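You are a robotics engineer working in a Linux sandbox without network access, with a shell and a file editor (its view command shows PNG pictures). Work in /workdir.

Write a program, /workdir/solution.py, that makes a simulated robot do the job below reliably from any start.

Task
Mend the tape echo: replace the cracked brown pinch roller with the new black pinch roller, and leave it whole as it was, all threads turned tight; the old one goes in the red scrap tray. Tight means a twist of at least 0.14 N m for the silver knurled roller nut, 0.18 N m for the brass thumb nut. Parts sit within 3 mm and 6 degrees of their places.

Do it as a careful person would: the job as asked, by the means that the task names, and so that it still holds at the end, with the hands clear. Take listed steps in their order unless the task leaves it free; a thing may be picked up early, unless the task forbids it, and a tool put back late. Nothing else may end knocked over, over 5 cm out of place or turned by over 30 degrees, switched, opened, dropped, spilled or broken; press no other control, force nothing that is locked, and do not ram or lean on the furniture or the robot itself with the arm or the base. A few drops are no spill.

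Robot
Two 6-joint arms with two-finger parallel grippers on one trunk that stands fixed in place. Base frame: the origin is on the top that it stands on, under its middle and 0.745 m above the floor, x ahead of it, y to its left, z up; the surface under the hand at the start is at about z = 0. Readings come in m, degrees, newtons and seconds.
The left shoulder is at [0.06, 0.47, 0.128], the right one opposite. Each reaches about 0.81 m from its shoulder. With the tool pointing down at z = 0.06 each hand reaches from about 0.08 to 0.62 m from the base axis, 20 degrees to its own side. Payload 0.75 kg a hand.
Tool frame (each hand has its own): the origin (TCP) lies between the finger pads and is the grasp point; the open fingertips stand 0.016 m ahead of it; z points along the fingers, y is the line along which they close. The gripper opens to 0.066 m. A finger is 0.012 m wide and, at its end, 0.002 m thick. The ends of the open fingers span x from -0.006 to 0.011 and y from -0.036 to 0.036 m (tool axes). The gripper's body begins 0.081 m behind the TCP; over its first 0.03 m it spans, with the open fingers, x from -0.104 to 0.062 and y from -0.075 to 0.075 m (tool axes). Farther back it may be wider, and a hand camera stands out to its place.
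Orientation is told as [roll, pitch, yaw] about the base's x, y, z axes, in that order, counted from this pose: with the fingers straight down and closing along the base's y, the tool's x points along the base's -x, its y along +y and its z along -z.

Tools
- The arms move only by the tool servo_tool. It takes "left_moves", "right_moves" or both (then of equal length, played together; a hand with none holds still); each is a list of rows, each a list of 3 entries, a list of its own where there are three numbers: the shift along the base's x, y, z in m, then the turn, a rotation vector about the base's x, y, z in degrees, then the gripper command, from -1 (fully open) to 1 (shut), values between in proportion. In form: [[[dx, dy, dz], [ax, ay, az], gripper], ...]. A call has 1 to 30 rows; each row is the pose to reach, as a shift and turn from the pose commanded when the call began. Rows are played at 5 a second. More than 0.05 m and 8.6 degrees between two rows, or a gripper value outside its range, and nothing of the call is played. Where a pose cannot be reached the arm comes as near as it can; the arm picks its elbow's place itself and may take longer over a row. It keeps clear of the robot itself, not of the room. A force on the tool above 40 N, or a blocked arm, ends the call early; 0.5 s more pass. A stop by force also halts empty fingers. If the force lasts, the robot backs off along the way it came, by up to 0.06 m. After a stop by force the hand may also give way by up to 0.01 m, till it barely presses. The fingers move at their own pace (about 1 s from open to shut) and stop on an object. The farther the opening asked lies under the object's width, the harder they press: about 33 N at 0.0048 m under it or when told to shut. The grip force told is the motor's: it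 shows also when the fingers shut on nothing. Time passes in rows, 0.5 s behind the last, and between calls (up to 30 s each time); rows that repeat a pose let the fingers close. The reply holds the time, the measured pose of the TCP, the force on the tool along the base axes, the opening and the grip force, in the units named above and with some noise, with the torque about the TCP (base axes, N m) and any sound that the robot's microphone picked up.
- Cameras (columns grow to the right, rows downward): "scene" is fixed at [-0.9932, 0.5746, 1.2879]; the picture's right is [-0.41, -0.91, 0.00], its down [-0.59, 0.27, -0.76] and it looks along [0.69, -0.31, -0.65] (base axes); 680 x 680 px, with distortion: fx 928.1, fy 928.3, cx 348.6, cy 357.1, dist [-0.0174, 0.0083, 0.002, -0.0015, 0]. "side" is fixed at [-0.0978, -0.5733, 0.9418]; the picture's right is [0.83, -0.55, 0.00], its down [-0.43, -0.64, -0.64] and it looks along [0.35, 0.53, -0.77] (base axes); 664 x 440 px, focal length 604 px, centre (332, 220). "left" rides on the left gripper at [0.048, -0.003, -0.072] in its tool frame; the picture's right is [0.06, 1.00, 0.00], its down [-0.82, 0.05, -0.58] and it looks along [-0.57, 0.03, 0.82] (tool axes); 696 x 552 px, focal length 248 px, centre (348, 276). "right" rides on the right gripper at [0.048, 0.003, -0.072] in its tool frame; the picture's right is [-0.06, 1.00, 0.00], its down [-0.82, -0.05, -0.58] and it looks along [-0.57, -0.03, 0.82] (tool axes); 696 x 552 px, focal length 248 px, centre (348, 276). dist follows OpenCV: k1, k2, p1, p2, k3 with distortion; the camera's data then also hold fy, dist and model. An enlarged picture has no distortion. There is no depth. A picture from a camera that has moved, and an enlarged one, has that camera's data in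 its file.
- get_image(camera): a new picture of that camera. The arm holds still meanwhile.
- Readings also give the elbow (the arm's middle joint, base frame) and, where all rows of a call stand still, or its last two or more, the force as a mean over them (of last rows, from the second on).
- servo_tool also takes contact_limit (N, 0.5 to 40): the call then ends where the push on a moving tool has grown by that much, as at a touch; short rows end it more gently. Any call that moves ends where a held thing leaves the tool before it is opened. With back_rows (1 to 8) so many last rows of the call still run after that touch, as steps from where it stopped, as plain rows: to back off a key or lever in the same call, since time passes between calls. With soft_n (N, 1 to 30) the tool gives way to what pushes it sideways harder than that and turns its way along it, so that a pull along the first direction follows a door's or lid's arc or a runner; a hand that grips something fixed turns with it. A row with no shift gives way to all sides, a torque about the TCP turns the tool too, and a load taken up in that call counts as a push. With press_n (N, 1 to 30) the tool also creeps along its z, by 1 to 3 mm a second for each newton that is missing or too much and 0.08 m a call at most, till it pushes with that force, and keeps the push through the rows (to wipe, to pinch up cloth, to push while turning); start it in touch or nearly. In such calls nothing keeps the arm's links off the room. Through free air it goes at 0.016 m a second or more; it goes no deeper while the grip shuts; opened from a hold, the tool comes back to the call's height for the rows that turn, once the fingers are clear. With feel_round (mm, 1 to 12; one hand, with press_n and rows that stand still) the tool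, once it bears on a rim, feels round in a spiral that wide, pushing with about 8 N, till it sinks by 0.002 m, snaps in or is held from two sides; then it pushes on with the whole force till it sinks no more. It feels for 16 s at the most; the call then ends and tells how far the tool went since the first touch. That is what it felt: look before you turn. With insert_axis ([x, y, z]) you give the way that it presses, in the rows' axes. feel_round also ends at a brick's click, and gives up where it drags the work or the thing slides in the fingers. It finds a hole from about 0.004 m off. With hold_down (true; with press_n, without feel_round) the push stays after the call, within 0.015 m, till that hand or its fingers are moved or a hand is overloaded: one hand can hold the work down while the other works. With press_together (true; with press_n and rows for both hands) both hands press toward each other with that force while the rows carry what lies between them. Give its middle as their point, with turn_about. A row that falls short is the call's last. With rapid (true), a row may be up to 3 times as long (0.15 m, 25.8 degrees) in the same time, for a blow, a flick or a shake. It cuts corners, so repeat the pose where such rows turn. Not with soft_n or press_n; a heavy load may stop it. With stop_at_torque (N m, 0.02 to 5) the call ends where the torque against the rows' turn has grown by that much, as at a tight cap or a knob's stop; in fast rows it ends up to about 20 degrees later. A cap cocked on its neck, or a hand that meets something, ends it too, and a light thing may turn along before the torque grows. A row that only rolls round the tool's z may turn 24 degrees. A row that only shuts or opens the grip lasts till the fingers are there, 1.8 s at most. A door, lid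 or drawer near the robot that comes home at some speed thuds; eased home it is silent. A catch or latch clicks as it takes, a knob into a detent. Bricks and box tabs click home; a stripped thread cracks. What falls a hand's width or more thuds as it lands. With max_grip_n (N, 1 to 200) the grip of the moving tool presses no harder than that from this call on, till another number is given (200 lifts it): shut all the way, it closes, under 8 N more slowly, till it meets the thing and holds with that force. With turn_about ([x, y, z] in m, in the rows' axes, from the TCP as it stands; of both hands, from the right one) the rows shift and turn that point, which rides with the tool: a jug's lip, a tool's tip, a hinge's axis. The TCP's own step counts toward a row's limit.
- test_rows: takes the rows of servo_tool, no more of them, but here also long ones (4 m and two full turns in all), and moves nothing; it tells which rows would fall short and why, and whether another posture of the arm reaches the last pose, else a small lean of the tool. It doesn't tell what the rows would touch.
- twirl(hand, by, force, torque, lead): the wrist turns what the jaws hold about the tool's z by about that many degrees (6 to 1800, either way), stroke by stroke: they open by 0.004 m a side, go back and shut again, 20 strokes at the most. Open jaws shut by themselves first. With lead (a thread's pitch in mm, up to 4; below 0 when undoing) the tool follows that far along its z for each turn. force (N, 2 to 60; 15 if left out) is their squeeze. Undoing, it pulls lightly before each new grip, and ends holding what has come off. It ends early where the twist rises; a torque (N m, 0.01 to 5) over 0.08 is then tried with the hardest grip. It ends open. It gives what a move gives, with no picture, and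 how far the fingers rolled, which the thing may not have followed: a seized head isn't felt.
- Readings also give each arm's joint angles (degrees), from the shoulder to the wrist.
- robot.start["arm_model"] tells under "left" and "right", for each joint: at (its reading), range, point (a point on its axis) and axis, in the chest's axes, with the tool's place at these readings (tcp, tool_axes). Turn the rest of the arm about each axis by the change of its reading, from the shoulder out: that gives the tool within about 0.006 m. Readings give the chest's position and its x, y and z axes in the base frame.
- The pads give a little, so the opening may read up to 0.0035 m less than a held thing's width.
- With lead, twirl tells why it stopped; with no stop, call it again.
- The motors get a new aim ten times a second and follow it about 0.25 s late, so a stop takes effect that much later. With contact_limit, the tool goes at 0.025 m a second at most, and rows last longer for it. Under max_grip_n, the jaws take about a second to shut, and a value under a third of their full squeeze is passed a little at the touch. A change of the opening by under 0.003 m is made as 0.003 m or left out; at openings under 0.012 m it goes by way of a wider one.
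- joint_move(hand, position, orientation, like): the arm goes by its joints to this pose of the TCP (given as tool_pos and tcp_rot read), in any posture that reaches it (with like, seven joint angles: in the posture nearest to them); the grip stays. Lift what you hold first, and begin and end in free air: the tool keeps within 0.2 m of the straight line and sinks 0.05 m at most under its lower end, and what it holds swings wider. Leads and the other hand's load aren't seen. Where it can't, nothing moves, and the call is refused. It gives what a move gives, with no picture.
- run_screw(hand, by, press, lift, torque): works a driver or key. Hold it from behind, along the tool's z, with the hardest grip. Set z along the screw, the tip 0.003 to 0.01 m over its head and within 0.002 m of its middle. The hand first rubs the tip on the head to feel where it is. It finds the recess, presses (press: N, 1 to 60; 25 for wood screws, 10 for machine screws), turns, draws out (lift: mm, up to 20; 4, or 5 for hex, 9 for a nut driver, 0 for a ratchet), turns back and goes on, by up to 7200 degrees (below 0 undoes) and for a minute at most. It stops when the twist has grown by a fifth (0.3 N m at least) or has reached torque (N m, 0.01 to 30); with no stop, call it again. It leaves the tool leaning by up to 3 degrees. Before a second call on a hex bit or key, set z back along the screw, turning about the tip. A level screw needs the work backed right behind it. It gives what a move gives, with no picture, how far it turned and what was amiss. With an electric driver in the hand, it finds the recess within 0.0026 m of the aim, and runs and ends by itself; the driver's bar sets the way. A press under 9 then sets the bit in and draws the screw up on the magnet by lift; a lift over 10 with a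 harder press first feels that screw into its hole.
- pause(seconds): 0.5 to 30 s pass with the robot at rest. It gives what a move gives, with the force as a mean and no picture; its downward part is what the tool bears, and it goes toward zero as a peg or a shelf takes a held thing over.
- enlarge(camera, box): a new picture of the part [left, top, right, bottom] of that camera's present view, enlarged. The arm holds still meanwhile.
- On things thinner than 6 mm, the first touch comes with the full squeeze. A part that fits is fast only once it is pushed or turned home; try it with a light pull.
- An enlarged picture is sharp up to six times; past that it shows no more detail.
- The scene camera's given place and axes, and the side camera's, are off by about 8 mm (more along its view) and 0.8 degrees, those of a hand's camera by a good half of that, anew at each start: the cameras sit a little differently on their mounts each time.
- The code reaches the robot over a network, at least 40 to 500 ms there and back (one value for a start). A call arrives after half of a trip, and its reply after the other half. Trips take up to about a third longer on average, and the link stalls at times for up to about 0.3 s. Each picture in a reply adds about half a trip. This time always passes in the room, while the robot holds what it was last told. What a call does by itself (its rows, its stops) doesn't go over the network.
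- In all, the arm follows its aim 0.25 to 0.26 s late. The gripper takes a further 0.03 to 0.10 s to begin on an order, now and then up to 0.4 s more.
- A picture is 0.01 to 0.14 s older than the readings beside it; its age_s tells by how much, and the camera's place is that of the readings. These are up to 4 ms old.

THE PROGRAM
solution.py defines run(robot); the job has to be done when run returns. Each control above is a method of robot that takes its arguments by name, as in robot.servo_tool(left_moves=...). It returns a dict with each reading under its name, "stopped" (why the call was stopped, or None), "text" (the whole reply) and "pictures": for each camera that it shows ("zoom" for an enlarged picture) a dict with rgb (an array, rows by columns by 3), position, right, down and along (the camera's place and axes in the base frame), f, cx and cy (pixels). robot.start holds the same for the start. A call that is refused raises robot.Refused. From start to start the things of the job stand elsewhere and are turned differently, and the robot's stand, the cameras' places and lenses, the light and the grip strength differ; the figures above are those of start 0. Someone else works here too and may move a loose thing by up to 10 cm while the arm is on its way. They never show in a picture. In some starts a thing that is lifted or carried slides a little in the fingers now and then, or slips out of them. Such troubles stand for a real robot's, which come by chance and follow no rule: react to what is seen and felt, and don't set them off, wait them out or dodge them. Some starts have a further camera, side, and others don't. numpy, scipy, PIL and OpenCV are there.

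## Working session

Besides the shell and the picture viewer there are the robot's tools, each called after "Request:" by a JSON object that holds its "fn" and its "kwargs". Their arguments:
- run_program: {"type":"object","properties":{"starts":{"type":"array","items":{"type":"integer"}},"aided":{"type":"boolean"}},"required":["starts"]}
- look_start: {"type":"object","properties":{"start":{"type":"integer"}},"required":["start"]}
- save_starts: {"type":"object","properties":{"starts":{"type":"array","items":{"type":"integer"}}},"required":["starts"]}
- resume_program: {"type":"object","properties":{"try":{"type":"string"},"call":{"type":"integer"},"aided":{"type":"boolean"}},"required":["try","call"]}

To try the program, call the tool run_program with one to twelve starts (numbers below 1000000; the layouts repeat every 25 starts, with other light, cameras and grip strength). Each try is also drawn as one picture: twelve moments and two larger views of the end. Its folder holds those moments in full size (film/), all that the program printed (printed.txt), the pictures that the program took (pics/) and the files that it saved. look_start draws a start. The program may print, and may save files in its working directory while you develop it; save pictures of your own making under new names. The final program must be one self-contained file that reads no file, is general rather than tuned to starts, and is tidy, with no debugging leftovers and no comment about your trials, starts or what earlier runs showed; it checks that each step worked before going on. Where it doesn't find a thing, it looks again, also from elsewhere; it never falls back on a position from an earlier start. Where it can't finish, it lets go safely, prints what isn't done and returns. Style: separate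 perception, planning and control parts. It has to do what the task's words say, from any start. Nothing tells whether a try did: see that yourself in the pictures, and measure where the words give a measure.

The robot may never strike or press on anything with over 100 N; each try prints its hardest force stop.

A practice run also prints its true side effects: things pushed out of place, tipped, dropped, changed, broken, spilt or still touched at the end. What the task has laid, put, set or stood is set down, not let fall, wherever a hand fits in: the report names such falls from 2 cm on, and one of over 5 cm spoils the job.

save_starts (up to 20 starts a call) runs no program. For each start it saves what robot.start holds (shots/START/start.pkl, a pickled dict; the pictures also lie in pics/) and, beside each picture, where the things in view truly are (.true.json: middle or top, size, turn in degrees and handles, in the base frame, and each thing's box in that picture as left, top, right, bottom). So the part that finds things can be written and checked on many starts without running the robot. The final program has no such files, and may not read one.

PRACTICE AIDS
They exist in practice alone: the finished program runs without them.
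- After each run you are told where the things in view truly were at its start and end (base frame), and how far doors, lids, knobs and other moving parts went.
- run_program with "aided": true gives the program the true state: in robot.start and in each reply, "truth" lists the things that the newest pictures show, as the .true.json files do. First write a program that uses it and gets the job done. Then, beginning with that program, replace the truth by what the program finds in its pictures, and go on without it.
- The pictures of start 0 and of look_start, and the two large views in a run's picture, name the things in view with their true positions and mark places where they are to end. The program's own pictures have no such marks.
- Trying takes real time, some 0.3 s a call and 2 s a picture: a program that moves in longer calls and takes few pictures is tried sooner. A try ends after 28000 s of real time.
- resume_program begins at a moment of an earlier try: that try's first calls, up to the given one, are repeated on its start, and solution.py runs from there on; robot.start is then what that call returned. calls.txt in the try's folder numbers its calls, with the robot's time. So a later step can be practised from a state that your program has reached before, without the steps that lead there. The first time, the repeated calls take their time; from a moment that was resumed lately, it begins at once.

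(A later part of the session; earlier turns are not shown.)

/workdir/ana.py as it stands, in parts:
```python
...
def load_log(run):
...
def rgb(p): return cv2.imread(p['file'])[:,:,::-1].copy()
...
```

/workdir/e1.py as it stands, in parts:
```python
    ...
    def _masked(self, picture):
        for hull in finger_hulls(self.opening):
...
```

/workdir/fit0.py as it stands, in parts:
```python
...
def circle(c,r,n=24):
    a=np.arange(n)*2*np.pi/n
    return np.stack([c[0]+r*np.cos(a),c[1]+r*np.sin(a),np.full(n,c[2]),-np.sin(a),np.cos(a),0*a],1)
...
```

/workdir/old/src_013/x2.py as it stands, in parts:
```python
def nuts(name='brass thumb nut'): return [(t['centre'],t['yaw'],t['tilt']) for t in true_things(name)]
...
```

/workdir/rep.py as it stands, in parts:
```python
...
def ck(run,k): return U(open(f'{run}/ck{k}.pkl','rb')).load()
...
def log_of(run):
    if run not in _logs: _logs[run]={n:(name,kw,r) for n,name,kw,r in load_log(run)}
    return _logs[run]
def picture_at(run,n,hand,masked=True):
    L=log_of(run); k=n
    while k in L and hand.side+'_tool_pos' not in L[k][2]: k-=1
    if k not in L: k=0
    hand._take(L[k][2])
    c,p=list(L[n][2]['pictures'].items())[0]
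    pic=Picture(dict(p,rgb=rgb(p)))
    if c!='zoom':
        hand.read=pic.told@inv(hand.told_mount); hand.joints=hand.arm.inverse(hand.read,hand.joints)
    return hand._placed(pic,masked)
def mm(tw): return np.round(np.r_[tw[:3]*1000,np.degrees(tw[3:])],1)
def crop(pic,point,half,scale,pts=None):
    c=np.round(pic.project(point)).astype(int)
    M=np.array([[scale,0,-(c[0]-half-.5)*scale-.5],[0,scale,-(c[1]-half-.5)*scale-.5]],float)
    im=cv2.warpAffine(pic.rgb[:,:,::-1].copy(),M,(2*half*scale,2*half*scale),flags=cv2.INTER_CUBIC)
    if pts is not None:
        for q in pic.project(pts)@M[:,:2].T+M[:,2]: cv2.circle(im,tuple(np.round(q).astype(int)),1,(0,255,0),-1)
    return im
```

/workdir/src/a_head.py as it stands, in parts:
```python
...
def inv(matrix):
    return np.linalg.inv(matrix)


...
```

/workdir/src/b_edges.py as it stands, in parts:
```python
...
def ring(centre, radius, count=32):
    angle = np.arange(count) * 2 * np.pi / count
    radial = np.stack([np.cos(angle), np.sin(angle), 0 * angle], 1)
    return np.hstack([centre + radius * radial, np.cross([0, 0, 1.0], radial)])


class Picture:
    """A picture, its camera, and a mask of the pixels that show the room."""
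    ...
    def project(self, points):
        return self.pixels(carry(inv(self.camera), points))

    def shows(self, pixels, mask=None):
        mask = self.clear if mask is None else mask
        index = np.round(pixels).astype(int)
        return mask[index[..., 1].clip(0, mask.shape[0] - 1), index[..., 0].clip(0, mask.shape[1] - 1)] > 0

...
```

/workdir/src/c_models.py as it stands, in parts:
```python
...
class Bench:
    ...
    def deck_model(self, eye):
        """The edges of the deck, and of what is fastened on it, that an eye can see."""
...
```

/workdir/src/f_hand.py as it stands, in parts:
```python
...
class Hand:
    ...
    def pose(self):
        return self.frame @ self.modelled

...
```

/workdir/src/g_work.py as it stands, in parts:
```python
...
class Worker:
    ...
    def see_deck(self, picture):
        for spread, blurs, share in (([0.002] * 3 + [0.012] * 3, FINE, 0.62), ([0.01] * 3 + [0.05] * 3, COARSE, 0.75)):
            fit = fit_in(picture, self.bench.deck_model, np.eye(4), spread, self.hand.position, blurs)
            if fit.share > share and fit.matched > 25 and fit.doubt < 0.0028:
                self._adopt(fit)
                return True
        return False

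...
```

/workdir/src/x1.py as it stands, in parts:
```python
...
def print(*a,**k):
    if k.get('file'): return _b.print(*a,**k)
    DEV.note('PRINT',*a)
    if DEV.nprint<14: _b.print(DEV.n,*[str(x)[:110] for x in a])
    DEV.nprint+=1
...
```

```bash
cd /workdir; grep -v "nudge\|fit_in\|see_load" runs/020_start6/trace.txt | cut -c1-190 | grep -v "settle\| grip r\|roll q6 -16" | head -150
```

```text
630 1164s  ===== 13 fit the head cover
630 1164s  >reach_for head cover
633 1173s   travel 3 (37.7 -243.6 92.5 y70 l0.0) miss 1.5
634 1173s   _note head cover (37.6 -245.0 -0.4 y-20 l0.0)
637 1177s   _note head cover (37.8 -245.1 -0.1 y-20 l0.0)
645 1191s   advance 5 of 25.5 left 0.5 r (37.7 -244.7 42.3 y71 l0.4) F[1, 0, -1] Mz0.05 w60.5 g0
646 1193s  >slip_on (0.0 0.0 74.0 y-0 l0.0)
648 1201s   travel 2 (-0.4 -0.2 131.0 y90 l0.4) miss 0.9
655 1210s   line_up 9 load (0.0 0.4 81.2 y-0 l0.6)
659 1217s   advance 4 of 7.2 left -0.3 r (0.7 -0.0 116.0 y90 l2.3) F[0, 1, -2] Mz0.01 w46.9 g33
659 1217s   lower_to 74.0: load (-0.3 -0.3 73.8 y-0 l0.7)
659 1217s   lower_to 74.0: load (-0.3 -0.3 73.8 y-0 l0.7)
660 1221s  <servo_tool>  heard: snap
660 1221s  press r (0.7 -0.4 111.4 y90 l0.5) F[-4, -7, 30] Mz0.01 w46.9 g33
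663 1224s  _note head cover (0.0 -0.0 70.0 y-0 l0.0)
664 1226s  CHECKPOINT 14
664 1226s  ===== 14 fit the lid
664 1226s  >reach_for lid
667 1233s   travel 3 (172.2 32.1 124.0 y-0 l14.0) miss 0.8
668 1233s   _note lid (154.6 32.6 1.4 y-0 l0.0)
674 1242s   _note lid (154.6 32.6 1.3 y-0 l0.0)
677 1248s   advance 3 of 25.6 left -1.1 r (159.5 33.3 74.2 y-0 l14.0) F[4, 5, 0] Mz0.04 w65.8 g0
681 1255s  >slip_on (0.0 0.0 70.0 y-0 l0.0)
683 1262s   travel 2 (5.7 0.1 171.8 y0 l13.7) miss 2.4
687 1266s   line_up 6 load (0.3 0.3 89.2 y-0 l0.3)
694 1277s   advance 7 of 7.2 left 1.5 r (5.1 -0.1 157.9 y0 l14.1) F[0, -1, -2] Mz-0.02 w55.3 g33
694 1277s   lower_to 82.0: load (-0.7 -0.4 83.6 y-0 l0.9)
697 1282s   advance 3 of 13.6 left 0.7 r (5.2 -0.2 145.1 y0 l13.9) F[-1, -1, -2] Mz-0.02 w55.3 g33
697 1282s   lower_to 70.0: load (-0.3 -0.3 70.7 y0 l0.7)
700 1286s  _note lid (0.4 -0.2 70.0 y0 l0.0)
701 1288s  CHECKPOINT 15
701 1288s  ===== 15 fit the right brass thumb nut
701 1288s  >reach_for right brass thumb nut
702 1291s   travel 1 (-82.1 -109.9 138.0 y29 l0.0) miss 1.7
703 1291s   _note right brass thumb nut (-81.7 -109.5 70.0 y29 l0.0)
705 1293s   _note right brass thumb nut (-81.5 -109.6 70.0 y29 l0.0)
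708 1299s   advance 2 of 14.0 left 0.6 r (-81.6 -109.2 88.7 y29 l0.2) F[1, 0, 0] Mz0.01 w39.9 g0
711 1304s  travel 2 (-81.6 -109.2 108.7 y29 l0.2) miss 0.8
712 1304s  >slip_on (0.0 -76.0 131.4 y-0 l0.0)
715 1314s   travel 3 (-0.0 -75.8 166.2 y180 l0.0) miss 1.8
728 1332s   line_up 16 load (-0.2 -75.7 140.1 y-180 l0.3)
734 1342s   advance 6 of 8.1 left 0.4 r (0.2 -75.2 151.2 y-180 l0.5) F[1, 1, -1] Mz0.03 w25.9 g23
734 1342s   lower_to 132.0: load (0.2 -75.6 132.4 y-180 l0.5)
735 1343s   advance 1 of 1.0 left 0.0 r (0.4 -75.5 150.2 y180 l0.3) F[1, 1, 2] Mz0.03 w25.9 g22
735 1343s   lower_to 131.4: load (0.4 -75.9 131.4 y180 l0.3)
735 1343s  >screw_down right brass thumb nut
736 1347s   roll q6 164.4 lead 0.6 r (0.2 -75.3 149.8 y-135 l0.3) F[3, 3, 2] Mz-0.01 w25.9 g22
736 1347s   stroke 0.876 False
738 1350s   advance 2 of 5.0 left 4.9 r (0.1 -75.3 149.9 y-136 l0.6) F[5, 6, -6] Mz0.04 w25.9 g22
744 1363s   roll q6 164.4 lead 0.6 r (0.0 -75.4 148.4 y-134 l0.4) F[2, 3, -1] Mz0.01 w25.9 g19
744 1363s   stroke 0.915 False
749 1375s   roll q6 164.4 lead 0.6 r (-0.2 -75.8 148.3 y-134 l0.4) F[1, 2, 1] Mz0.01 w25.9 g19
749 1375s   stroke 0.915 False
753 1385s   roll q6 164.1 lead 0.9 r (-0.0 -75.7 146.9 y-134 l0.5) F[2, 2, 0] Mz0.03 w25.9 g20
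753 1385s   stroke 0.914 False
757 1395s   roll q6 164.0 lead 1.0 r (-0.0 -75.8 147.0 y-134 l0.4) F[2, 2, 2] Mz0.02 w25.9 g18
757 1395s   stroke 0.913 False
761 1408s   roll q6 164.4 lead 0.6 r (-0.2 -75.9 146.2 y-135 l0.5) F[-2, -2, 1] Mz0.02 w25.9 g19
761 1408s   stroke 0.914 False
768 1424s   <servo_tool> STOP stopped in row 20 (right hand): the torque grew by the amount asked; the commanded pose is now the measured one 
768 1424s   roll q6 63.9 lead 0.0 r (-0.0 -75.7 145.4 y-34 l0.5) F[1, 1, 3] Mz-0.15 w25.9 g18
768 1424s   stroke 0.635 True
768 1424s   >tighten right brass thumb nut
770 1426s    roll q6 64.2 lead 1.7 r (-0.0 -75.7 145.4 y-35 l0.5) F[-2, 0, 0] Mz0.19 w25.5 g32
771 1427s    roll q6 64.8 lead 1.6 r (-0.0 -75.7 145.4 y-35 l0.5) F[1, 0, 3] Mz0.19 w25.5 g32
772 1428s    roll q6 65.4 lead 1.6 r (-0.0 -75.7 145.4 y-36 l0.5) F[0, -2, 2] Mz0.19 w25.5 g32
773 1429s    roll q6 65.9 lead 1.7 r (-0.1 -75.8 145.4 y-36 l0.5) F[1, 2, 3] Mz0.25 w25.5 g32
774 1430s    roll q6 66.4 lead 1.6 r (-0.1 -75.8 145.4 y-37 l0.5) F[0, -1, 1] Mz0.24 w25.5 g32
775 1431s    roll q6 66.4 lead 2.1 r (-0.1 -75.8 145.4 y-37 l0.6) F[0, 1, 2] Mz0.19 w25.5 g32
776 1432s    roll q6 66.7 lead 2.3 r (-0.1 -75.8 145.4 y-37 l0.6) F[-1, 0, 0] Mz0.30 w25.5 g32
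777 1433s    roll q6 66.7 lead 2.3 r (-0.1 -75.8 145.4 y-37 l0.5) F[-1, 0, 0] Mz0.25 w25.5 g32
778 1434s    roll q6 67.4 lead 2.0 r (-0.1 -75.8 145.4 y-38 l0.5) F[0, 2, 1] Mz0.26 w25.5 g32
779 1435s    roll q6 67.7 lead 2.1 r (-0.1 -75.8 145.4 y-38 l0.6) F[-2, -2, 0] Mz0.26 w25.5 g32
780 1436s    roll q6 67.9 lead 2.3 r (-0.1 -75.8 145.4 y-38 l0.6) F[-1, -3, 0] Mz0.27 w25.5 g32
781 1437s    roll q6 68.4 lead 1.9 r (-0.1 -75.8 145.4 y-39 l0.5) F[1, 0, 0] Mz0.25 w25.5 g32
782 1438s    roll q6 68.7 lead 2.0 r (-0.1 -75.8 145.4 y-39 l0.5) F[-1, -1, 2] Mz0.28 w25.5 g32
783 1438s    roll q6 68.8 lead 1.9 r (-0.1 -75.8 145.4 y-39 l0.6) F[0, 0, 0] Mz0.27 w25.5 g32
784 1440s    roll q6 68.9 lead 2.1 r (-0.1 -75.8 145.4 y-39 l0.5) F[0, -1, 0] Mz0.33 w25.5 g32
785 1440s    roll q6 69.0 lead 2.0 r (-0.1 -75.8 145.4 y-39 l0.5) F[0, 0, 1] Mz0.30 w25.5 g32
788 1444s  _note right brass thumb nut (-0.5 -75.9 125.0 y0 l0.0)
789 1446s  CHECKPOINT 16
789 1446s  ===== 16 fit the left brass thumb nut
789 1446s  >reach_for left brass thumb nut
791 1450s   travel 2 (-83.7 -59.3 138.0 y4 l0.0) miss 2.1
792 1450s   _note left brass thumb nut (-83.0 -58.8 70.0 y4 l0.0)
795 1454s   _note left brass thumb nut (-82.8 -58.4 70.0 y4 l0.0)
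798 1460s   advance 2 of 14.4 left -1.3 r (-81.8 -58.0 86.7 y4 l0.6) F[0, 0, 0] Mz-0.02 w39.5 g0
804 1470s  travel 2 (-83.0 -58.6 107.0 y4 l0.8) miss 1.2
805 1470s  >slip_on (0.0 76.0 131.4 y-0 l0.0)
808 1482s   travel 3 (0.3 76.4 164.5 y-165 l0.0) miss 1.1
821 1499s   line_up 16 load (-0.2 76.3 139.0 y-165 l0.2)
824 1504s   advance 3 of 7.0 left 5.1 r (0.1 76.7 154.2 y-165 l0.7) F[0, -2, 0] Mz-0.01 w26.2 g23
824 1504s   lower_to 132.0: load (-0.5 76.1 137.1 y-165 l0.7)
826 1508s   travel 2 (0.5 76.5 164.7 y-165 l0.0) miss 1.1
835 1519s   line_up 11 load (-0.2 75.9 139.9 y-165 l0.2)
838 1524s   advance 3 of 7.9 left 4.8 r (0.3 76.3 154.1 y-165 l0.9) F[0, -2, 0] Mz-0.03 w25.9 g22
838 1524s   lower_to 132.0: load (-0.5 75.6 136.8 y-165 l0.9)
840 1528s   travel 2 (1.8 76.5 164.8 y-165 l0.0) miss 0.6
845 1533s   line_up 7 load (1.6 75.9 139.3 y-165 l0.3)
848 1538s   advance 3 of 7.3 left 4.5 r (2.8 76.4 153.9 y-165 l0.7) F[-1, -1, -1] Mz-0.01 w25.9 g22
848 1538s   lower_to 132.0: load (2.0 75.8 136.5 y-165 l0.7)
850 1542s   travel 2 (-0.6 76.5 164.9 y-165 l0.0) miss 1.3
866 1563s   line_up 18 load (-1.2 76.0 139.4 y-166 l0.2)
869 1568s   advance 3 of 7.4 left 4.6 r (-0.1 76.9 154.1 y-166 l0.2) F[-1, 2, 4] Mz0.04 w25.9 g23
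869 1568s   lower_to 132.0: load (-0.8 76.5 136.6 y-166 l0.2)
871 1571s   travel 2 (0.7 77.7 165.0 y-165 l0.0) miss 0.8
878 1580s   line_up 9 load (-0.3 77.3 139.3 y-165 l0.3)
883 1588s   advance 5 of 7.3 left 0.9 r (0.8 78.2 150.5 y-165 l1.1) F[1, 4, 1] Mz0.00 w25.9 g23
883 1588s   lower_to 132.0: load (-0.2 77.5 132.9 y-165 l1.1)
884 1590s   advance 1 of 1.5 left -0.6 r (0.9 78.5 148.4 y-165 l1.4) F[0, 2, -4] Mz-0.03 w25.9 g23
884 1590s   lower_to 131.4: load (-0.1 77.7 130.8 y-165 l1.4)
884 1590s  >screw_down left brass thumb nut
885 1593s   roll q6 164.1 lead 0.9 r (0.4 78.7 147.8 y-115 l1.4) F[2, 5, -4] Mz0.04 w25.9 g22
885 1593s   stroke 0.861 False
887 1596s   advance 2 of 5.0 left 5.0 r (0.4 78.7 147.8 y-115 l1.2) F[3, 6, -5] Mz0.01 w25.9 g22
893 1611s   roll q6 164.2 lead 0.8 r (-1.4 76.5 148.5 y-114 l0.1) F[-2, 0, -2] Mz0.07 w26.2 g18
893 1611s   stroke 0.913 False
900 1626s   roll q6 164.2 lead 0.8 r (-0.3 76.5 148.7 y-115 l0.3) F[-2, -1, 0] Mz0.02 w25.9 g17
900 1626s   stroke 0.914 False
904 1638s   roll q6 164.4 lead 0.6 r (-0.4 76.3 147.4 y-115 l0.3) F[0, 1, 0] Mz0.05 w25.9 g19
904 1638s   stroke 0.915 False
910 1652s   roll q6 164.2 lead 0.8 r (0.1 75.9 145.8 y-115 l1.0) F[-1, 0, 1] Mz0.05 w26.2 g17
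910 1652s   stroke 0.913 False
916 1668s   roll q6 164.3 lead 0.7 r (-0.1 75.9 146.1 y-114 l0.1) F[0, -2, 0] Mz0.02 w25.9 g17
916 1668s   stroke 0.91 False
922 1686s   <servo_tool> STOP stopped in row 24 (right hand): the torque grew by the amount asked; the commanded pose is now the measured one 
922 1686s   roll q6 102.3 lead -0.0 r (0.8 76.8 144.5 y-52 l0.4) F[1, 1, 6] Mz-0.13 w25.9 g17
922 1686s   stroke 0.742 True
922 1686s   >tighten left brass thumb nut
924 1688s    roll q6 102.4 lead 1.9 r (0.8 76.8 144.4 y-52 l0.5) F[1, 2, 5] Mz0.19 w25.5 g32
925 1689s    roll q6 103.4 lead 1.5 r (0.7 76.8 144.5 y-53 l0.6) F[0, -1, 0] Mz0.22 w25.5 g32
926 1690s    roll q6 103.4 lead 1.9 r (0.7 76.8 144.4 y-53 l0.6) F[0, 0, 0] Mz0.16 w25.5 g32
927 1691s    roll q6 104.4 lead 1.6 r (0.6 76.8 144.4 y-54 l0.6) F[1, 2, 6] Mz0.24 w25.5 g32
928 1692s    roll q6 104.8 lead 1.6 r (0.6 76.8 144.4 y-55 l0.6) F[0, 2, 3] Mz0.23 w25.5 g33
929 1693s    roll q6 104.9 lead 1.9 r (0.6 76.8 144.4 y-55 l0.6) F[1, 2, 2] Mz0.24 w25.5 g32
930 1694s    roll q6 105.7 lead 1.6 r (0.7 76.8 144.4 y-55 l0.7) F[1, -2, 0] Mz0.18 w25.5 g32
931 1695s    roll q6 105.8 lead 2.1 r (0.6 76.8 144.4 y-56 l0.6) F[0, 0, 0] Mz0.22 w25.5 g32
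932 1696s    roll q6 106.4 lead 1.9 r (0.6 76.8 144.4 y-56 l0.6) F[0, -1, 1] Mz0.29 w25.5 g32
933 1697s    roll q6 106.4 lead 1.9 r (0.6 76.8 144.4 y-56 l0.6) F[0, -2, 0] Mz0.24 w25.5 g32
934 1698s    roll q6 106.5 lead 2.2 r (0.6 76.8 144.4 y-56 l0.6) F[-1, 0, -1] Mz0.23 w25.5 g32
935 1699s    roll q6 107.2 lead 1.9 r (0.6 76.8 144.4 y-57 l0.6) F[2, 1, 6] Mz0.32 w25.5 g32
936 1700s    roll q6 107.4 lead 1.7 r (0.6 76.8 144.4 y-57 l0.6) F[1, 2, 5] Mz0.30 w25.5 g32
939 1703s  _note left brass thumb nut (-0.0 77.6 125.0 y0 l0.0)
940 1705s  CHECKPOINT 17
940 1705s  ===== 17 take the hands away
942 1709s  travel 2 (-43.5 -290.1 300.3 y-23 l0.1) miss 2.2
943 1710s  CHECKPOINT 18
943 1710s  PRINT done
```

View /workdir/runs/020_start6/film.png

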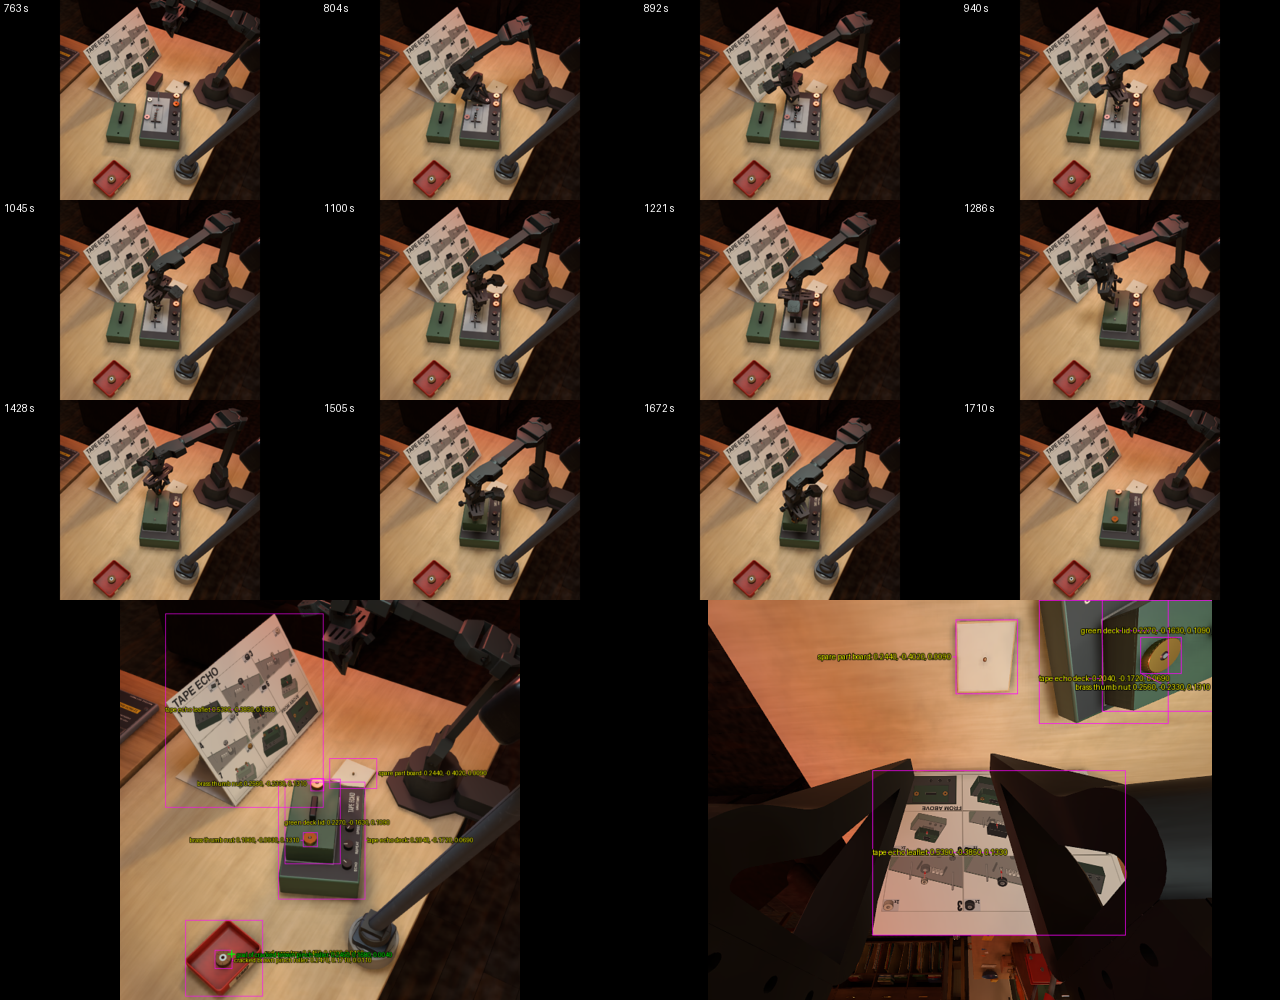

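```bash
cd /workdir && python - <<'EOF'
s=open('rep.py').read()
a=s.index("    if c!='zoom':"); b=s.index("def mm(")
s=s[:a]+"""    if c!='zoom': pic.camera=hand.pose@hand.mount
    else:
        k=n
        while 'zoom' in L[k][2]['pictures']: k-=1
        main=list(L[k][2]['pictures'].values())[0]
        pic.camera=hand.pose@hand.mount@inv(Picture(dict(main,rgb=np.zeros((9,9,3),np.uint8))).told)@pic.told
    return hand._masked(pic) if masked else pic
"""+s[b:]
open('rep.py','w').write(s)
EOF
awk '/>slip_on \(0.0 76/,/>screw_down left/' runs/020_start6/trace.txt | grep "fit_in\|see_load" | cut -c1-120 | head -30; awk '/>screw_down left/,0' runs/020_start6/trace.txt | grep "fit_in" | cut -c1-120
cat > t40.py <<'EOF'
from rep import *
run='runs/020_start6'
_,job=ck(run,16); w=job.right; h=w.hand; b=job.bench
nut=b.thumb_nuts[0]; nut.pose=None
ims=[]
for n in (821,889):
    L=log_of(run)
    while L[n][0]!='get_image': n+=1
    pic=picture_at(run,n,h)
    w.see_deck(pic)
    e=b.deck_model(pic.camera[:3,3])
    im=cv2.resize(pic.rgb[:,:,::-1].copy(),None,fx=1.3,fy=1.3)
    for q in pic.project(np.vstack([e[:,:3],ring((0,.076,.137),.003,8)[:,:3]])):
        if pic.shows(q[None])[0]: cv2.circle(im,tuple(np.round((q+.5)*1.3-.5).astype(int)),1,(0,255,0),-1)
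    ims.append(im)
cv2.imwrite('v.png',np.hstack(ims))
EOF
python t40.py
```

```text
809 1482s   fit_in left brass thumb nut [0.1 0.1 -0.1 0.9 2.7 0.0] m51 s0.82 d0.2
809 1482s   see_load held (-0.5 0.4 17.1 y-0 l0.0)
809 1482s   fit_in deck [-0.2 -3.6 0.5 0.4 -0.3 0.1] m173 s0.99 d0.2
815 1490s   fit_in left brass thumb nut [0.0 0.0 -0.1 0.8 2.8 -0.0] m52 s0.84 d0.2
815 1490s   see_load held (-0.5 0.4 17.1 y-0 l0.0)
815 1490s   fit_in deck [0.2 0.1 -0.2 0.1 0.0 -0.0] m163 s0.98 d0.2
821 1499s   fit_in left brass thumb nut [0.1 -0.1 -0.0 0.2 2.7 0.0] m48 s0.77 d0.1
821 1499s   see_load held (-0.6 0.3 17.2 y-0 l0.0)
821 1499s   fit_in deck [0.4 0.1 0.1 -0.0 -0.0 0.0] m162 s0.98 d0.2
827 1508s   fit_in left brass thumb nut [0.1 -0.1 -0.0 0.6 2.1 -0.0] m53 s0.84 d0.1
827 1508s   see_load held (-0.7 0.3 17.2 y-0 l0.0)
827 1508s   fit_in deck [-0.4 -0.2 0.1 -0.1 0.1 -0.0] m171 s0.97 d0.2
833 1516s   fit_in left brass thumb nut [-0.0 0.1 -0.0 0.6 2.4 -0.0] m53 s0.85 d0.1
833 1516s   see_load held (-0.7 0.4 17.3 y-0 l0.0)
833 1516s   fit_in deck [-0.0 0.1 -0.1 0.1 0.0 -0.0] m166 s0.99 d0.2
835 1519s   fit_in left brass thumb nut [0.1 -0.0 -0.0 -0.2 2.7 0.0] m52 s0.84 d0.1
835 1519s   see_load held (-0.7 0.4 17.3 y-0 l0.0)
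835 1519s   fit_in deck [0.0 0.0 0.0 0.0 -0.1 -0.0] m165 s0.98 d0.2
841 1528s   fit_in left brass thumb nut [0.0 -0.1 -0.0 0.7 2.3 -0.0] m53 s0.85 d0.1
841 1528s   see_load held (-0.7 0.2 17.3 y-0 l0.0)
841 1528s   fit_in deck [0.2 -0.1 -0.1 0.1 -0.0 0.0] m172 s0.98 d0.2
845 1533s   fit_in left brass thumb nut [-0.0 0.1 -0.0 0.7 2.3 -0.0] m51 s0.82 d0.1
845 1533s   see_load held (-0.7 0.3 17.4 y-0 l0.0)
845 1533s   fit_in deck [-0.2 -0.0 0.2 -0.1 0.1 -0.1] m164 s0.97 d0.2
851 1542s   fit_in left brass thumb nut [0.1 -0.1 -0.0 0.7 2.1 -0.0] m54 s0.87 d0.1
851 1542s   see_load held (-0.8 0.2 17.4 y-0 l0.0)
851 1542s   fit_in deck [0.3 0.1 -0.3 0.1 -0.0 0.0] m172 s0.99 d0.2
857 1550s   fit_in left brass thumb nut [0.0 0.0 -0.0 0.3 2.5 0.0] m53 s0.85 d0.1
857 1550s   see_load held (-0.8 0.3 17.4 y-0 l0.0)
857 1550s   fit_in deck [-0.2 -0.2 0.0 -0.1 0.0 0.1] m165 s0.99 d0.2
890 1602s   fit_in deck [0.1 -0.1 0.6 -0.2 -0.1 -0.4] m155 s0.87 d0.2
895 1615s   fit_in deck [-0.7 0.4 0.0 0.0 0.0 0.1] m177 s0.98 d0.2
902 1630s   fit_in deck [-0.0 -0.2 0.3 -0.0 -0.0 0.1] m177 s0.99 d0.2
906 1642s   fit_in deck [0.1 1.4 -1.2 -0.7 -0.0 -0.1] m178 s0.99 d0.1
912 1657s   fit_in deck [0.0 0.8 0.5 -0.5 -0.1 -0.1] m157 s0.90 d0.2
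918 1672s   fit_in deck [-0.3 -2.0 0.8 1.2 0.0 -0.0] m159 s0.91 d0.2
939 1703s  fit_in deck [0.0 1.2 -1.5 -0.1 0.3 0.5] m163 s0.91 d0.3
939 1703s  fit_in left brass thumb nut [-0.0 1.6 0.5 -2.5 0.5 0.0] m52 s0.76 d0.7
```

View /workdir/v.png

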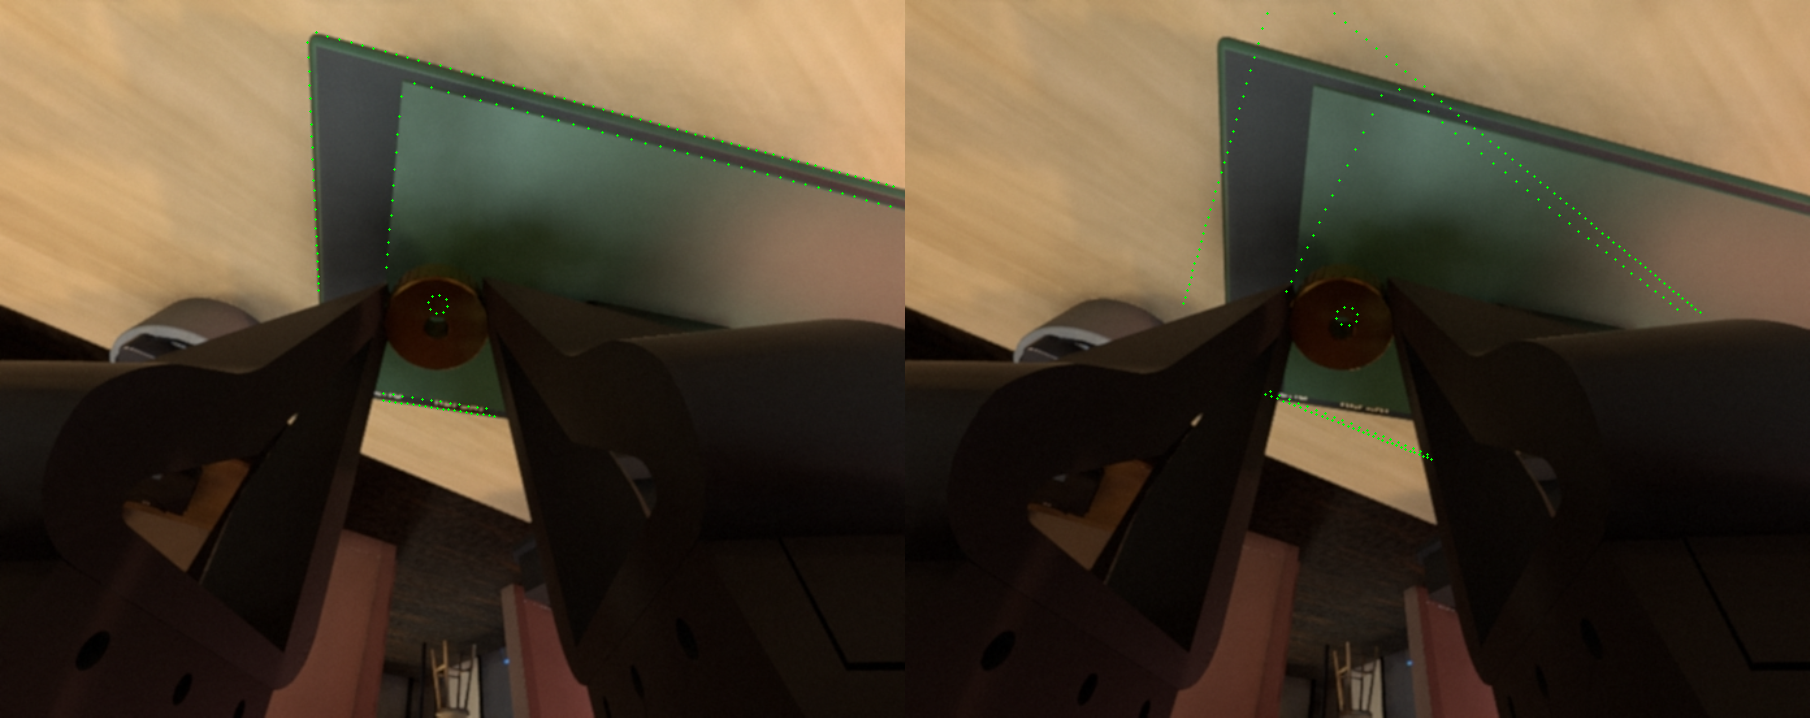

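```bash
cd /workdir && cat ana.py | head -30; ls runs/020_start6/pics | grep png | wc -l; ls runs/020_start6/pics | tail -4; grep -h "_note.*brass\|_note lid" runs/014_start6/trace.txt | head; python - <<'EOF'
from ana import *
L=[x for x in load_log('runs/020_start6') if x[1]=='get_image']
for x in L[-16:]: print(x[0],{k:v for k,v in x[3]['pictures']['right'].items() if k in('file','path','name','age_s')})
EOF
```

```text
import pickle, glob, json, os, re, numpy as np, cv2
from scipy.spatial.transform import Rotation as Rot
np.set_printoptions(precision=4,suppress=True,linewidth=170)
R0=np.diag([-1.,1,-1])
def rot_of(rpy): return Rot.from_euler('xyz',rpy,degrees=True).as_matrix()@R0
def load_log(run):
    out=[];f=open(run+'/log.pkl','rb')
    while True:
        try: out.append(pickle.load(f))
        except EOFError: break
    files=sorted(glob.glob(run+'/pics/*.png'))
    files=[x for x in files if not os.path.basename(x).startswith('000')]
    k=0
    for n,name,kw,r in out:
        for c,p in r['pictures'].items():
            if name=='start': p['file']=f'{run}/pics/000_{c}.png'
            else:
                p['file']=files[k] if k<len(files) else None;k+=1
    return out
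def rgb(p): return cv2.imread(p['file'])[:,:,::-1].copy()
def T_of(R,p):
    T=np.eye(4);T[:3,:3]=R;T[:3,3]=p;return T
def cam_T(p):
    R=np.array([p['right'],p['down'],p['along']]).T
    u,_,v=np.linalg.svd(R);return T_of(u@v,p['position'])
def tool_T(r,s='right'): return T_of(rot_of(r[s+'_tcp_rot']),r[s+'_tool_pos'])
def Rz(a): return Rot.from_euler('z',a,degrees=True).as_matrix()
def thing(r,name): return [t for t in r['truth'] if t['name']==name]
def app(T,P): return np.asarray(P)@T[:3,:3].T+T[:3,3]
def proj(p,T,P):
47
979_right.json
979_right.png
986_right.json
986_right.png
50 103s    _note left brass thumb nut (-0.0 77.0 125.0 y0 l0.0)
54 109s    _note left brass thumb nut (0.6 77.7 125.0 y0 l0.0)
108 232s   _note left brass thumb nut (-83.7 -59.3 70.0 y4 l0.0)
112 241s    _note right brass thumb nut (0.7 -76.1 125.0 y-0 l0.0)
115 246s    _note right brass thumb nut (0.7 -75.9 125.0 y-0 l0.0)
174 377s   _note right brass thumb nut (-82.1 -109.9 70.0 y29 l0.0)
178 383s   _note lid (0.1 0.0 70.1 y0 l0.0)
181 387s   _note lid (0.1 0.1 70.0 y0 l0.0)
202 423s   _note lid (155.3 32.1 1.5 y-0 l0.0)
835 {'age_s': 0.04, 'file': 'runs/020_start6/pics/899_right.png'}
841 {'age_s': 0.039, 'file': 'runs/020_start6/pics/901_right.png'}
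845 {'age_s': 0.03, 'file': 'runs/020_start6/pics/907_right.png'}
851 {'age_s': 0.028, 'file': 'runs/020_start6/pics/911_right.png'}
857 {'age_s': 0.046, 'file': 'runs/020_start6/pics/917_right.png'}
863 {'age_s': 0.034, 'file': 'runs/020_start6/pics/923_right.png'}
866 {'age_s': 0.033, 'file': 'runs/020_start6/pics/929_right.png'}
872 {'age_s': 0.048, 'file': 'runs/020_start6/pics/932_right.png'}
878 {'age_s': 0.046, 'file': 'runs/020_start6/pics/938_right.png'}
890 {'age_s': 0.037, 'file': 'runs/020_start6/pics/944_right.png'}
895 {'age_s': 0.028, 'file': 'runs/020_start6/pics/957_right.png'}
902 {'age_s': 0.039, 'file': 'runs/020_start6/pics/962_right.png'}
906 {'age_s': 0.024, 'file': 'runs/020_start6/pics/969_right.png'}
912 {'age_s': 0.024, 'file': 'runs/020_start6/pics/973_right.png'}
918 {'age_s': 0.025, 'file': 'runs/020_start6/pics/979_right.png'}
939 {'age_s': 0.024, 'file': 'runs/020_start6/pics/986_right.png'}
```

```bash
cd /workdir && python - <<'EOF'
s=open('ana.py').read()
s=s.replace("    k=0\n    for n,name,kw,r in out:","    k=max(0,len(files)-sum(len(r['pictures']) for n,name,kw,r in out if name!='start'))\n    for n,name,kw,r in out:")
open('ana.py','w').write(s)
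EOF
python - <<'EOF'
import json,glob,numpy as np
np.set_printoptions(precision=1,suppress=True)
R=[]
for s in range(20):
    T={}
    for f in glob.glob(f'shots/{s}/**/*.true.json',recursive=True):
        d=json.load(open(f))
        d=d if isinstance(d,list) else d.get('things',d)
        for t in d: T[(t['name'],tuple(t.get('middle',t.get('top'))))]=t
    lid=[t for t in T.values() if 'lid' in t['name']]; nuts=[t for t in T.values() if 'brass' in t['name']]
    if s==0: print(lid[0],nuts[0])
    if lid and len(nuts)==2:
        l=lid[0]; yaw=np.radians(l.get('turn',l.get('turn_deg',l.get('yaw_deg',0)))+90) ; c,sn=np.cos(yaw),np.sin(yaw)
        P=np.array([np.array(n['middle'])-l['middle'] for n in nuts])[:,:2]@np.array([[c,-sn],[sn,c]])
        R.append(P[np.argsort(P[:,1])].ravel()*1000)
print(np.array(R).mean(0),np.array(R).std(0),len(R))
EOF
cat > t40.py <<'EOF'
from rep import *
run='runs/020_start6'
_,job=ck(run,16); w=job.right; h=w.hand; b=job.bench
nut=b.thumb_nuts[0]; nut.pose=None
ims=[]
for n in (699,821,890,939):
    L=log_of(run)
    while L[n][0]!='get_image': n+=1
    pic=picture_at(run,n,h)
    print(n,w.see_deck(pic),np.round(pic.camera[:3,3]*1000,1))
    e=b.deck_model(pic.camera[:3,3])
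    ims.append(crop(pic,np.array([0,.076,.13]),75,4,np.vstack([e[:,:3],ring((0,.076,.137),.003,8)[:,:3],ring((0,.076,.136),.014,16)[:,:3]])))
cv2.imwrite('v.png',np.vstack([np.hstack(ims[:2]),np.hstack(ims[2:])]))
EOF
python t40.py
```

```text
700 False [ -8.6   8.  273.4]
821 True [ 43.   80.  225.9]
890 False [ 40.5  96.  218.5]
939 False [-17.5 116.2 274.1]Traceback (most recent call last):
  File "<stdin>", line 9, in <module>
TypeError: 'NoneType' object is not iterable
```

View /workdir/v.png

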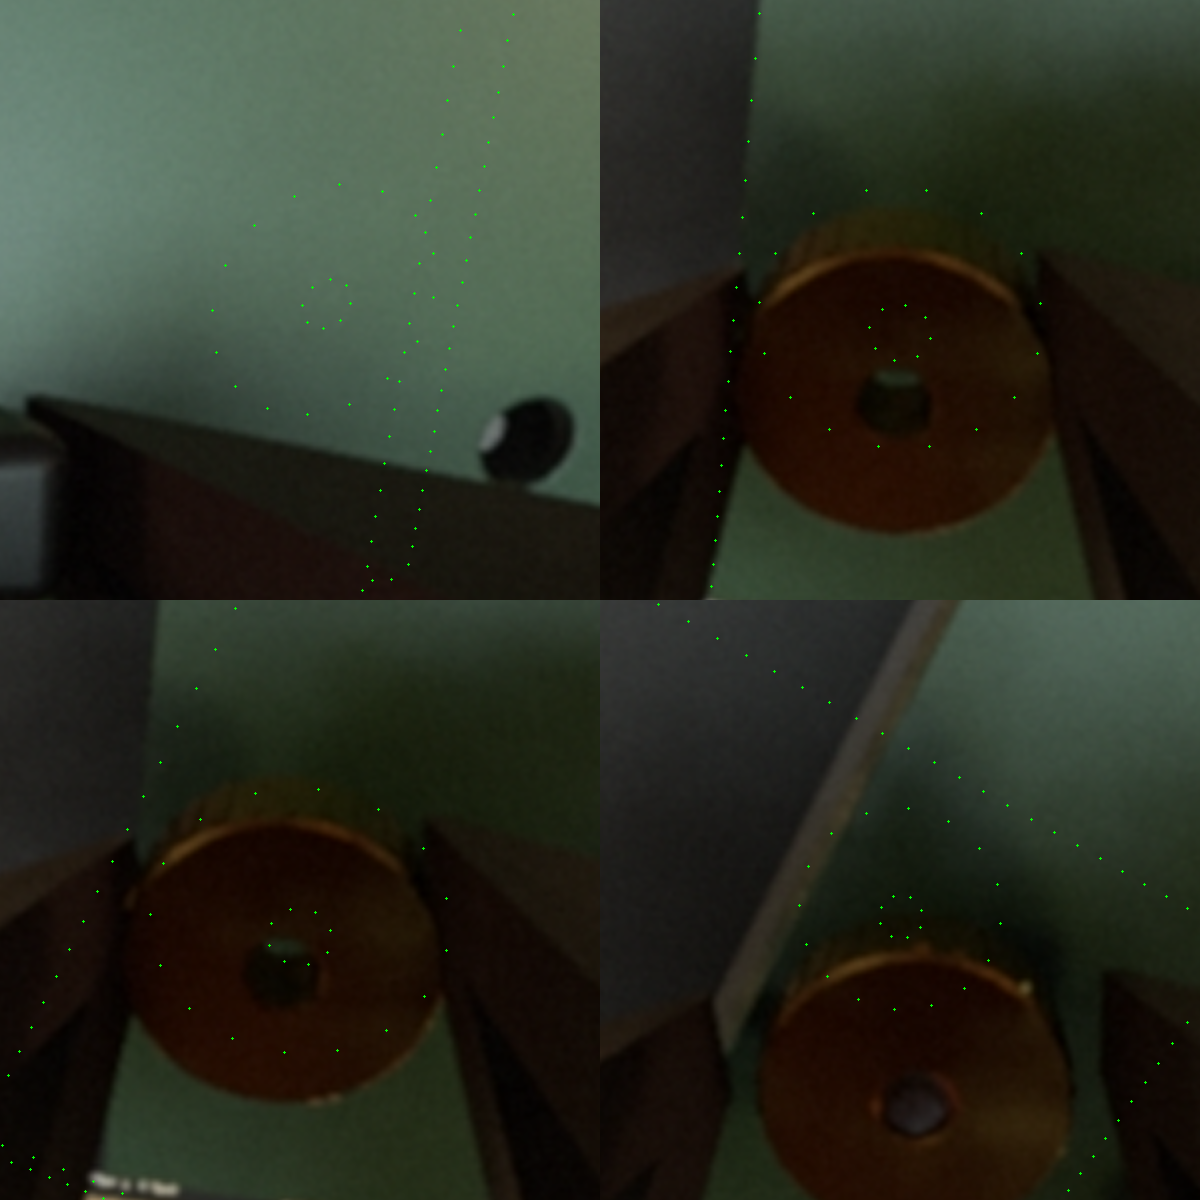

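```bash
cd /workdir && ls runs/020_start6/pics | grep png | tr '\n' ' '; head -3 runs/020_start6/calls.txt; grep -n get_image runs/020_start6/calls.txt | tail -5; python - <<'EOF'
from ana import *
L=[x for x in load_log('runs/020_start6') if x[3]['pictures']]
print(len(L),[(x[0],list(x[3]['pictures'])) for x in L][:6],[x[0] for x in L])
EOF
cat runs/020_start6/pics/986_right.json; ls shots/0; head -c 700 $(ls shots/0/*.true.json shots/0/*/*.true.json 2>/dev/null| head -1)
```

```text
1007_right.png 695_right.png 698_right.png 710_right.png 716_right.png 725_right.png 730_right.png 736_right.png 746_right.png 749_right.png 763_right.png 766_right.png 768_right.png 775_right.png 779_right.png 785_right.png 791_right.png 805_right.png 810_right.png 815_right.png 819_right.png 823_right.png 827_right.png 853_right.png 857_right.png 860_right.png 870_right.png 874_right.png 880_right.png 886_right.png 893_right.png 899_right.png 901_right.png 907_right.png 911_right.png 917_right.png 923_right.png 929_right.png 932_right.png 938_right.png 944_right.png 957_right.png 962_right.png 969_right.png 973_right.png 979_right.png 986_right.png 1 0.9 s joint_move
2 2.7 s servo_tool
3 2.9 s get_image
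902:902 1630.7 s get_image
906:906 1641.9 s get_image
912:912 1656.9 s get_image
918:918 1672.5 s get_image
939:939 1703.4 s get_image
47 [(634, ['right']), (637, ['right']), (649, ['right']), (655, ['right']), (663, ['right']), (668, ['right'])] [634, 637, 649, 655, 663, 668, 674, 684, 687, 700, 703, 705, 712, 716, 722, 728, 741, 746, 751, 755, 759, 763, 788, 792, 795, 805, 809, 815, 821, 827, 833, 835, 841, 845, 851, 857, 863, 866, 872, 878, 890, 895, 902, 906, 912, 918, 939]
{"position": [0.2249, -0.054, 0.2152], "right": [0.7885, -0.615, 0.0129], "down": [-0.5056, -0.636, 0.583], "along": [-0.3503, -0.4662, -0.8124], "f": 247.8, "cx": 348.0, "cy": 276.0, "age_s": 0.025}pics
start.pkl
{"time_s": 0.0, "things": [{"name": "tape echo deck", "centre": [0.181, -0.021, 0.069], "size": [0.27, 0.17, 0.137], "yaw": -105.0, "tilt": 0, "foot_top_z": [0.0, 0.137], "box": [58, 0, 270, 172]}, {"name": "new black pinch roller", "centre": [0.212, -0.237, 0.017], "size": [0.032, 0.03, 0.014], "yaw": 105.0, "tilt": 0, "foot_top_z": [0.01, 0.024]}, {"name": "green deck lid", "centre": [0.205, -0.027, 0.109], "size": [0.186, 0.1, 0.077], "yaw": -105.0, "tilt": 0, "foot_top_z": [0.07, 0.147], "box": [0, 0, 213, 164]}, {"name": "brass thumb nut", "centre": [0.224, 0.047, 0.13], "size": [0.028, 0.027, 0.011], "yaw": -105.0, "tilt": 0, "foot_top_z": [0.125, 0.136], "box": [142, 84, 182, 122]}, {
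```

```bash
cd /workdir && sed -i "s|files=sorted(glob.glob(run+'/pics/\*.png'))|files=sorted(glob.glob(run+'/pics/*.png'),key=lambda x:int(os.path.basename(x).split('_')[0]))|" ana.py && python - <<'EOF'
import json,glob,numpy as np
np.set_printoptions(precision=2,suppress=True)
R=[]
for s in range(20):
    T={}
    for f in glob.glob(f'shots/{s}/**/*.true.json',recursive=True):
        for t in json.load(open(f))['things']:
            if 'centre' in t: T[(t['name'],tuple(t['centre']))]=t
    lid=[t for t in T.values() if 'lid' in t['name']]; nuts=[t for t in T.values() if 'brass' in t['name']]; deck=[t for t in T.values() if 'echo deck' in t['name']]
    if lid and len(nuts)==2:
        l=lid[0]; yaw=np.radians(l['yaw']+90) ; c,sn=np.cos(yaw),np.sin(yaw)
        P=np.array([np.array(n['centre'])-l['centre'] for n in nuts+deck])[:,:2]@np.array([[c,-sn],[sn,c]])
        R.append(np.r_[P[:2][np.argsort(P[:2,1])].ravel(),P[2]]*1000)
print(np.array(R).mean(0),np.array(R).std(0),len(R))
EOF
python t40.py
```

```text
[  0.13 -76.04  -0.29  76.05 -24.16  -0.06] [0.4  0.42 0.48 0.41 0.41 0.4 ] 20
700 True [ -7.5   8.6 272.6]
821 True [ 43.2  80.2 225.1]
890 True [ 40.8  96.5 217.1]
939 True [-16.6 114.8 273.7]
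```

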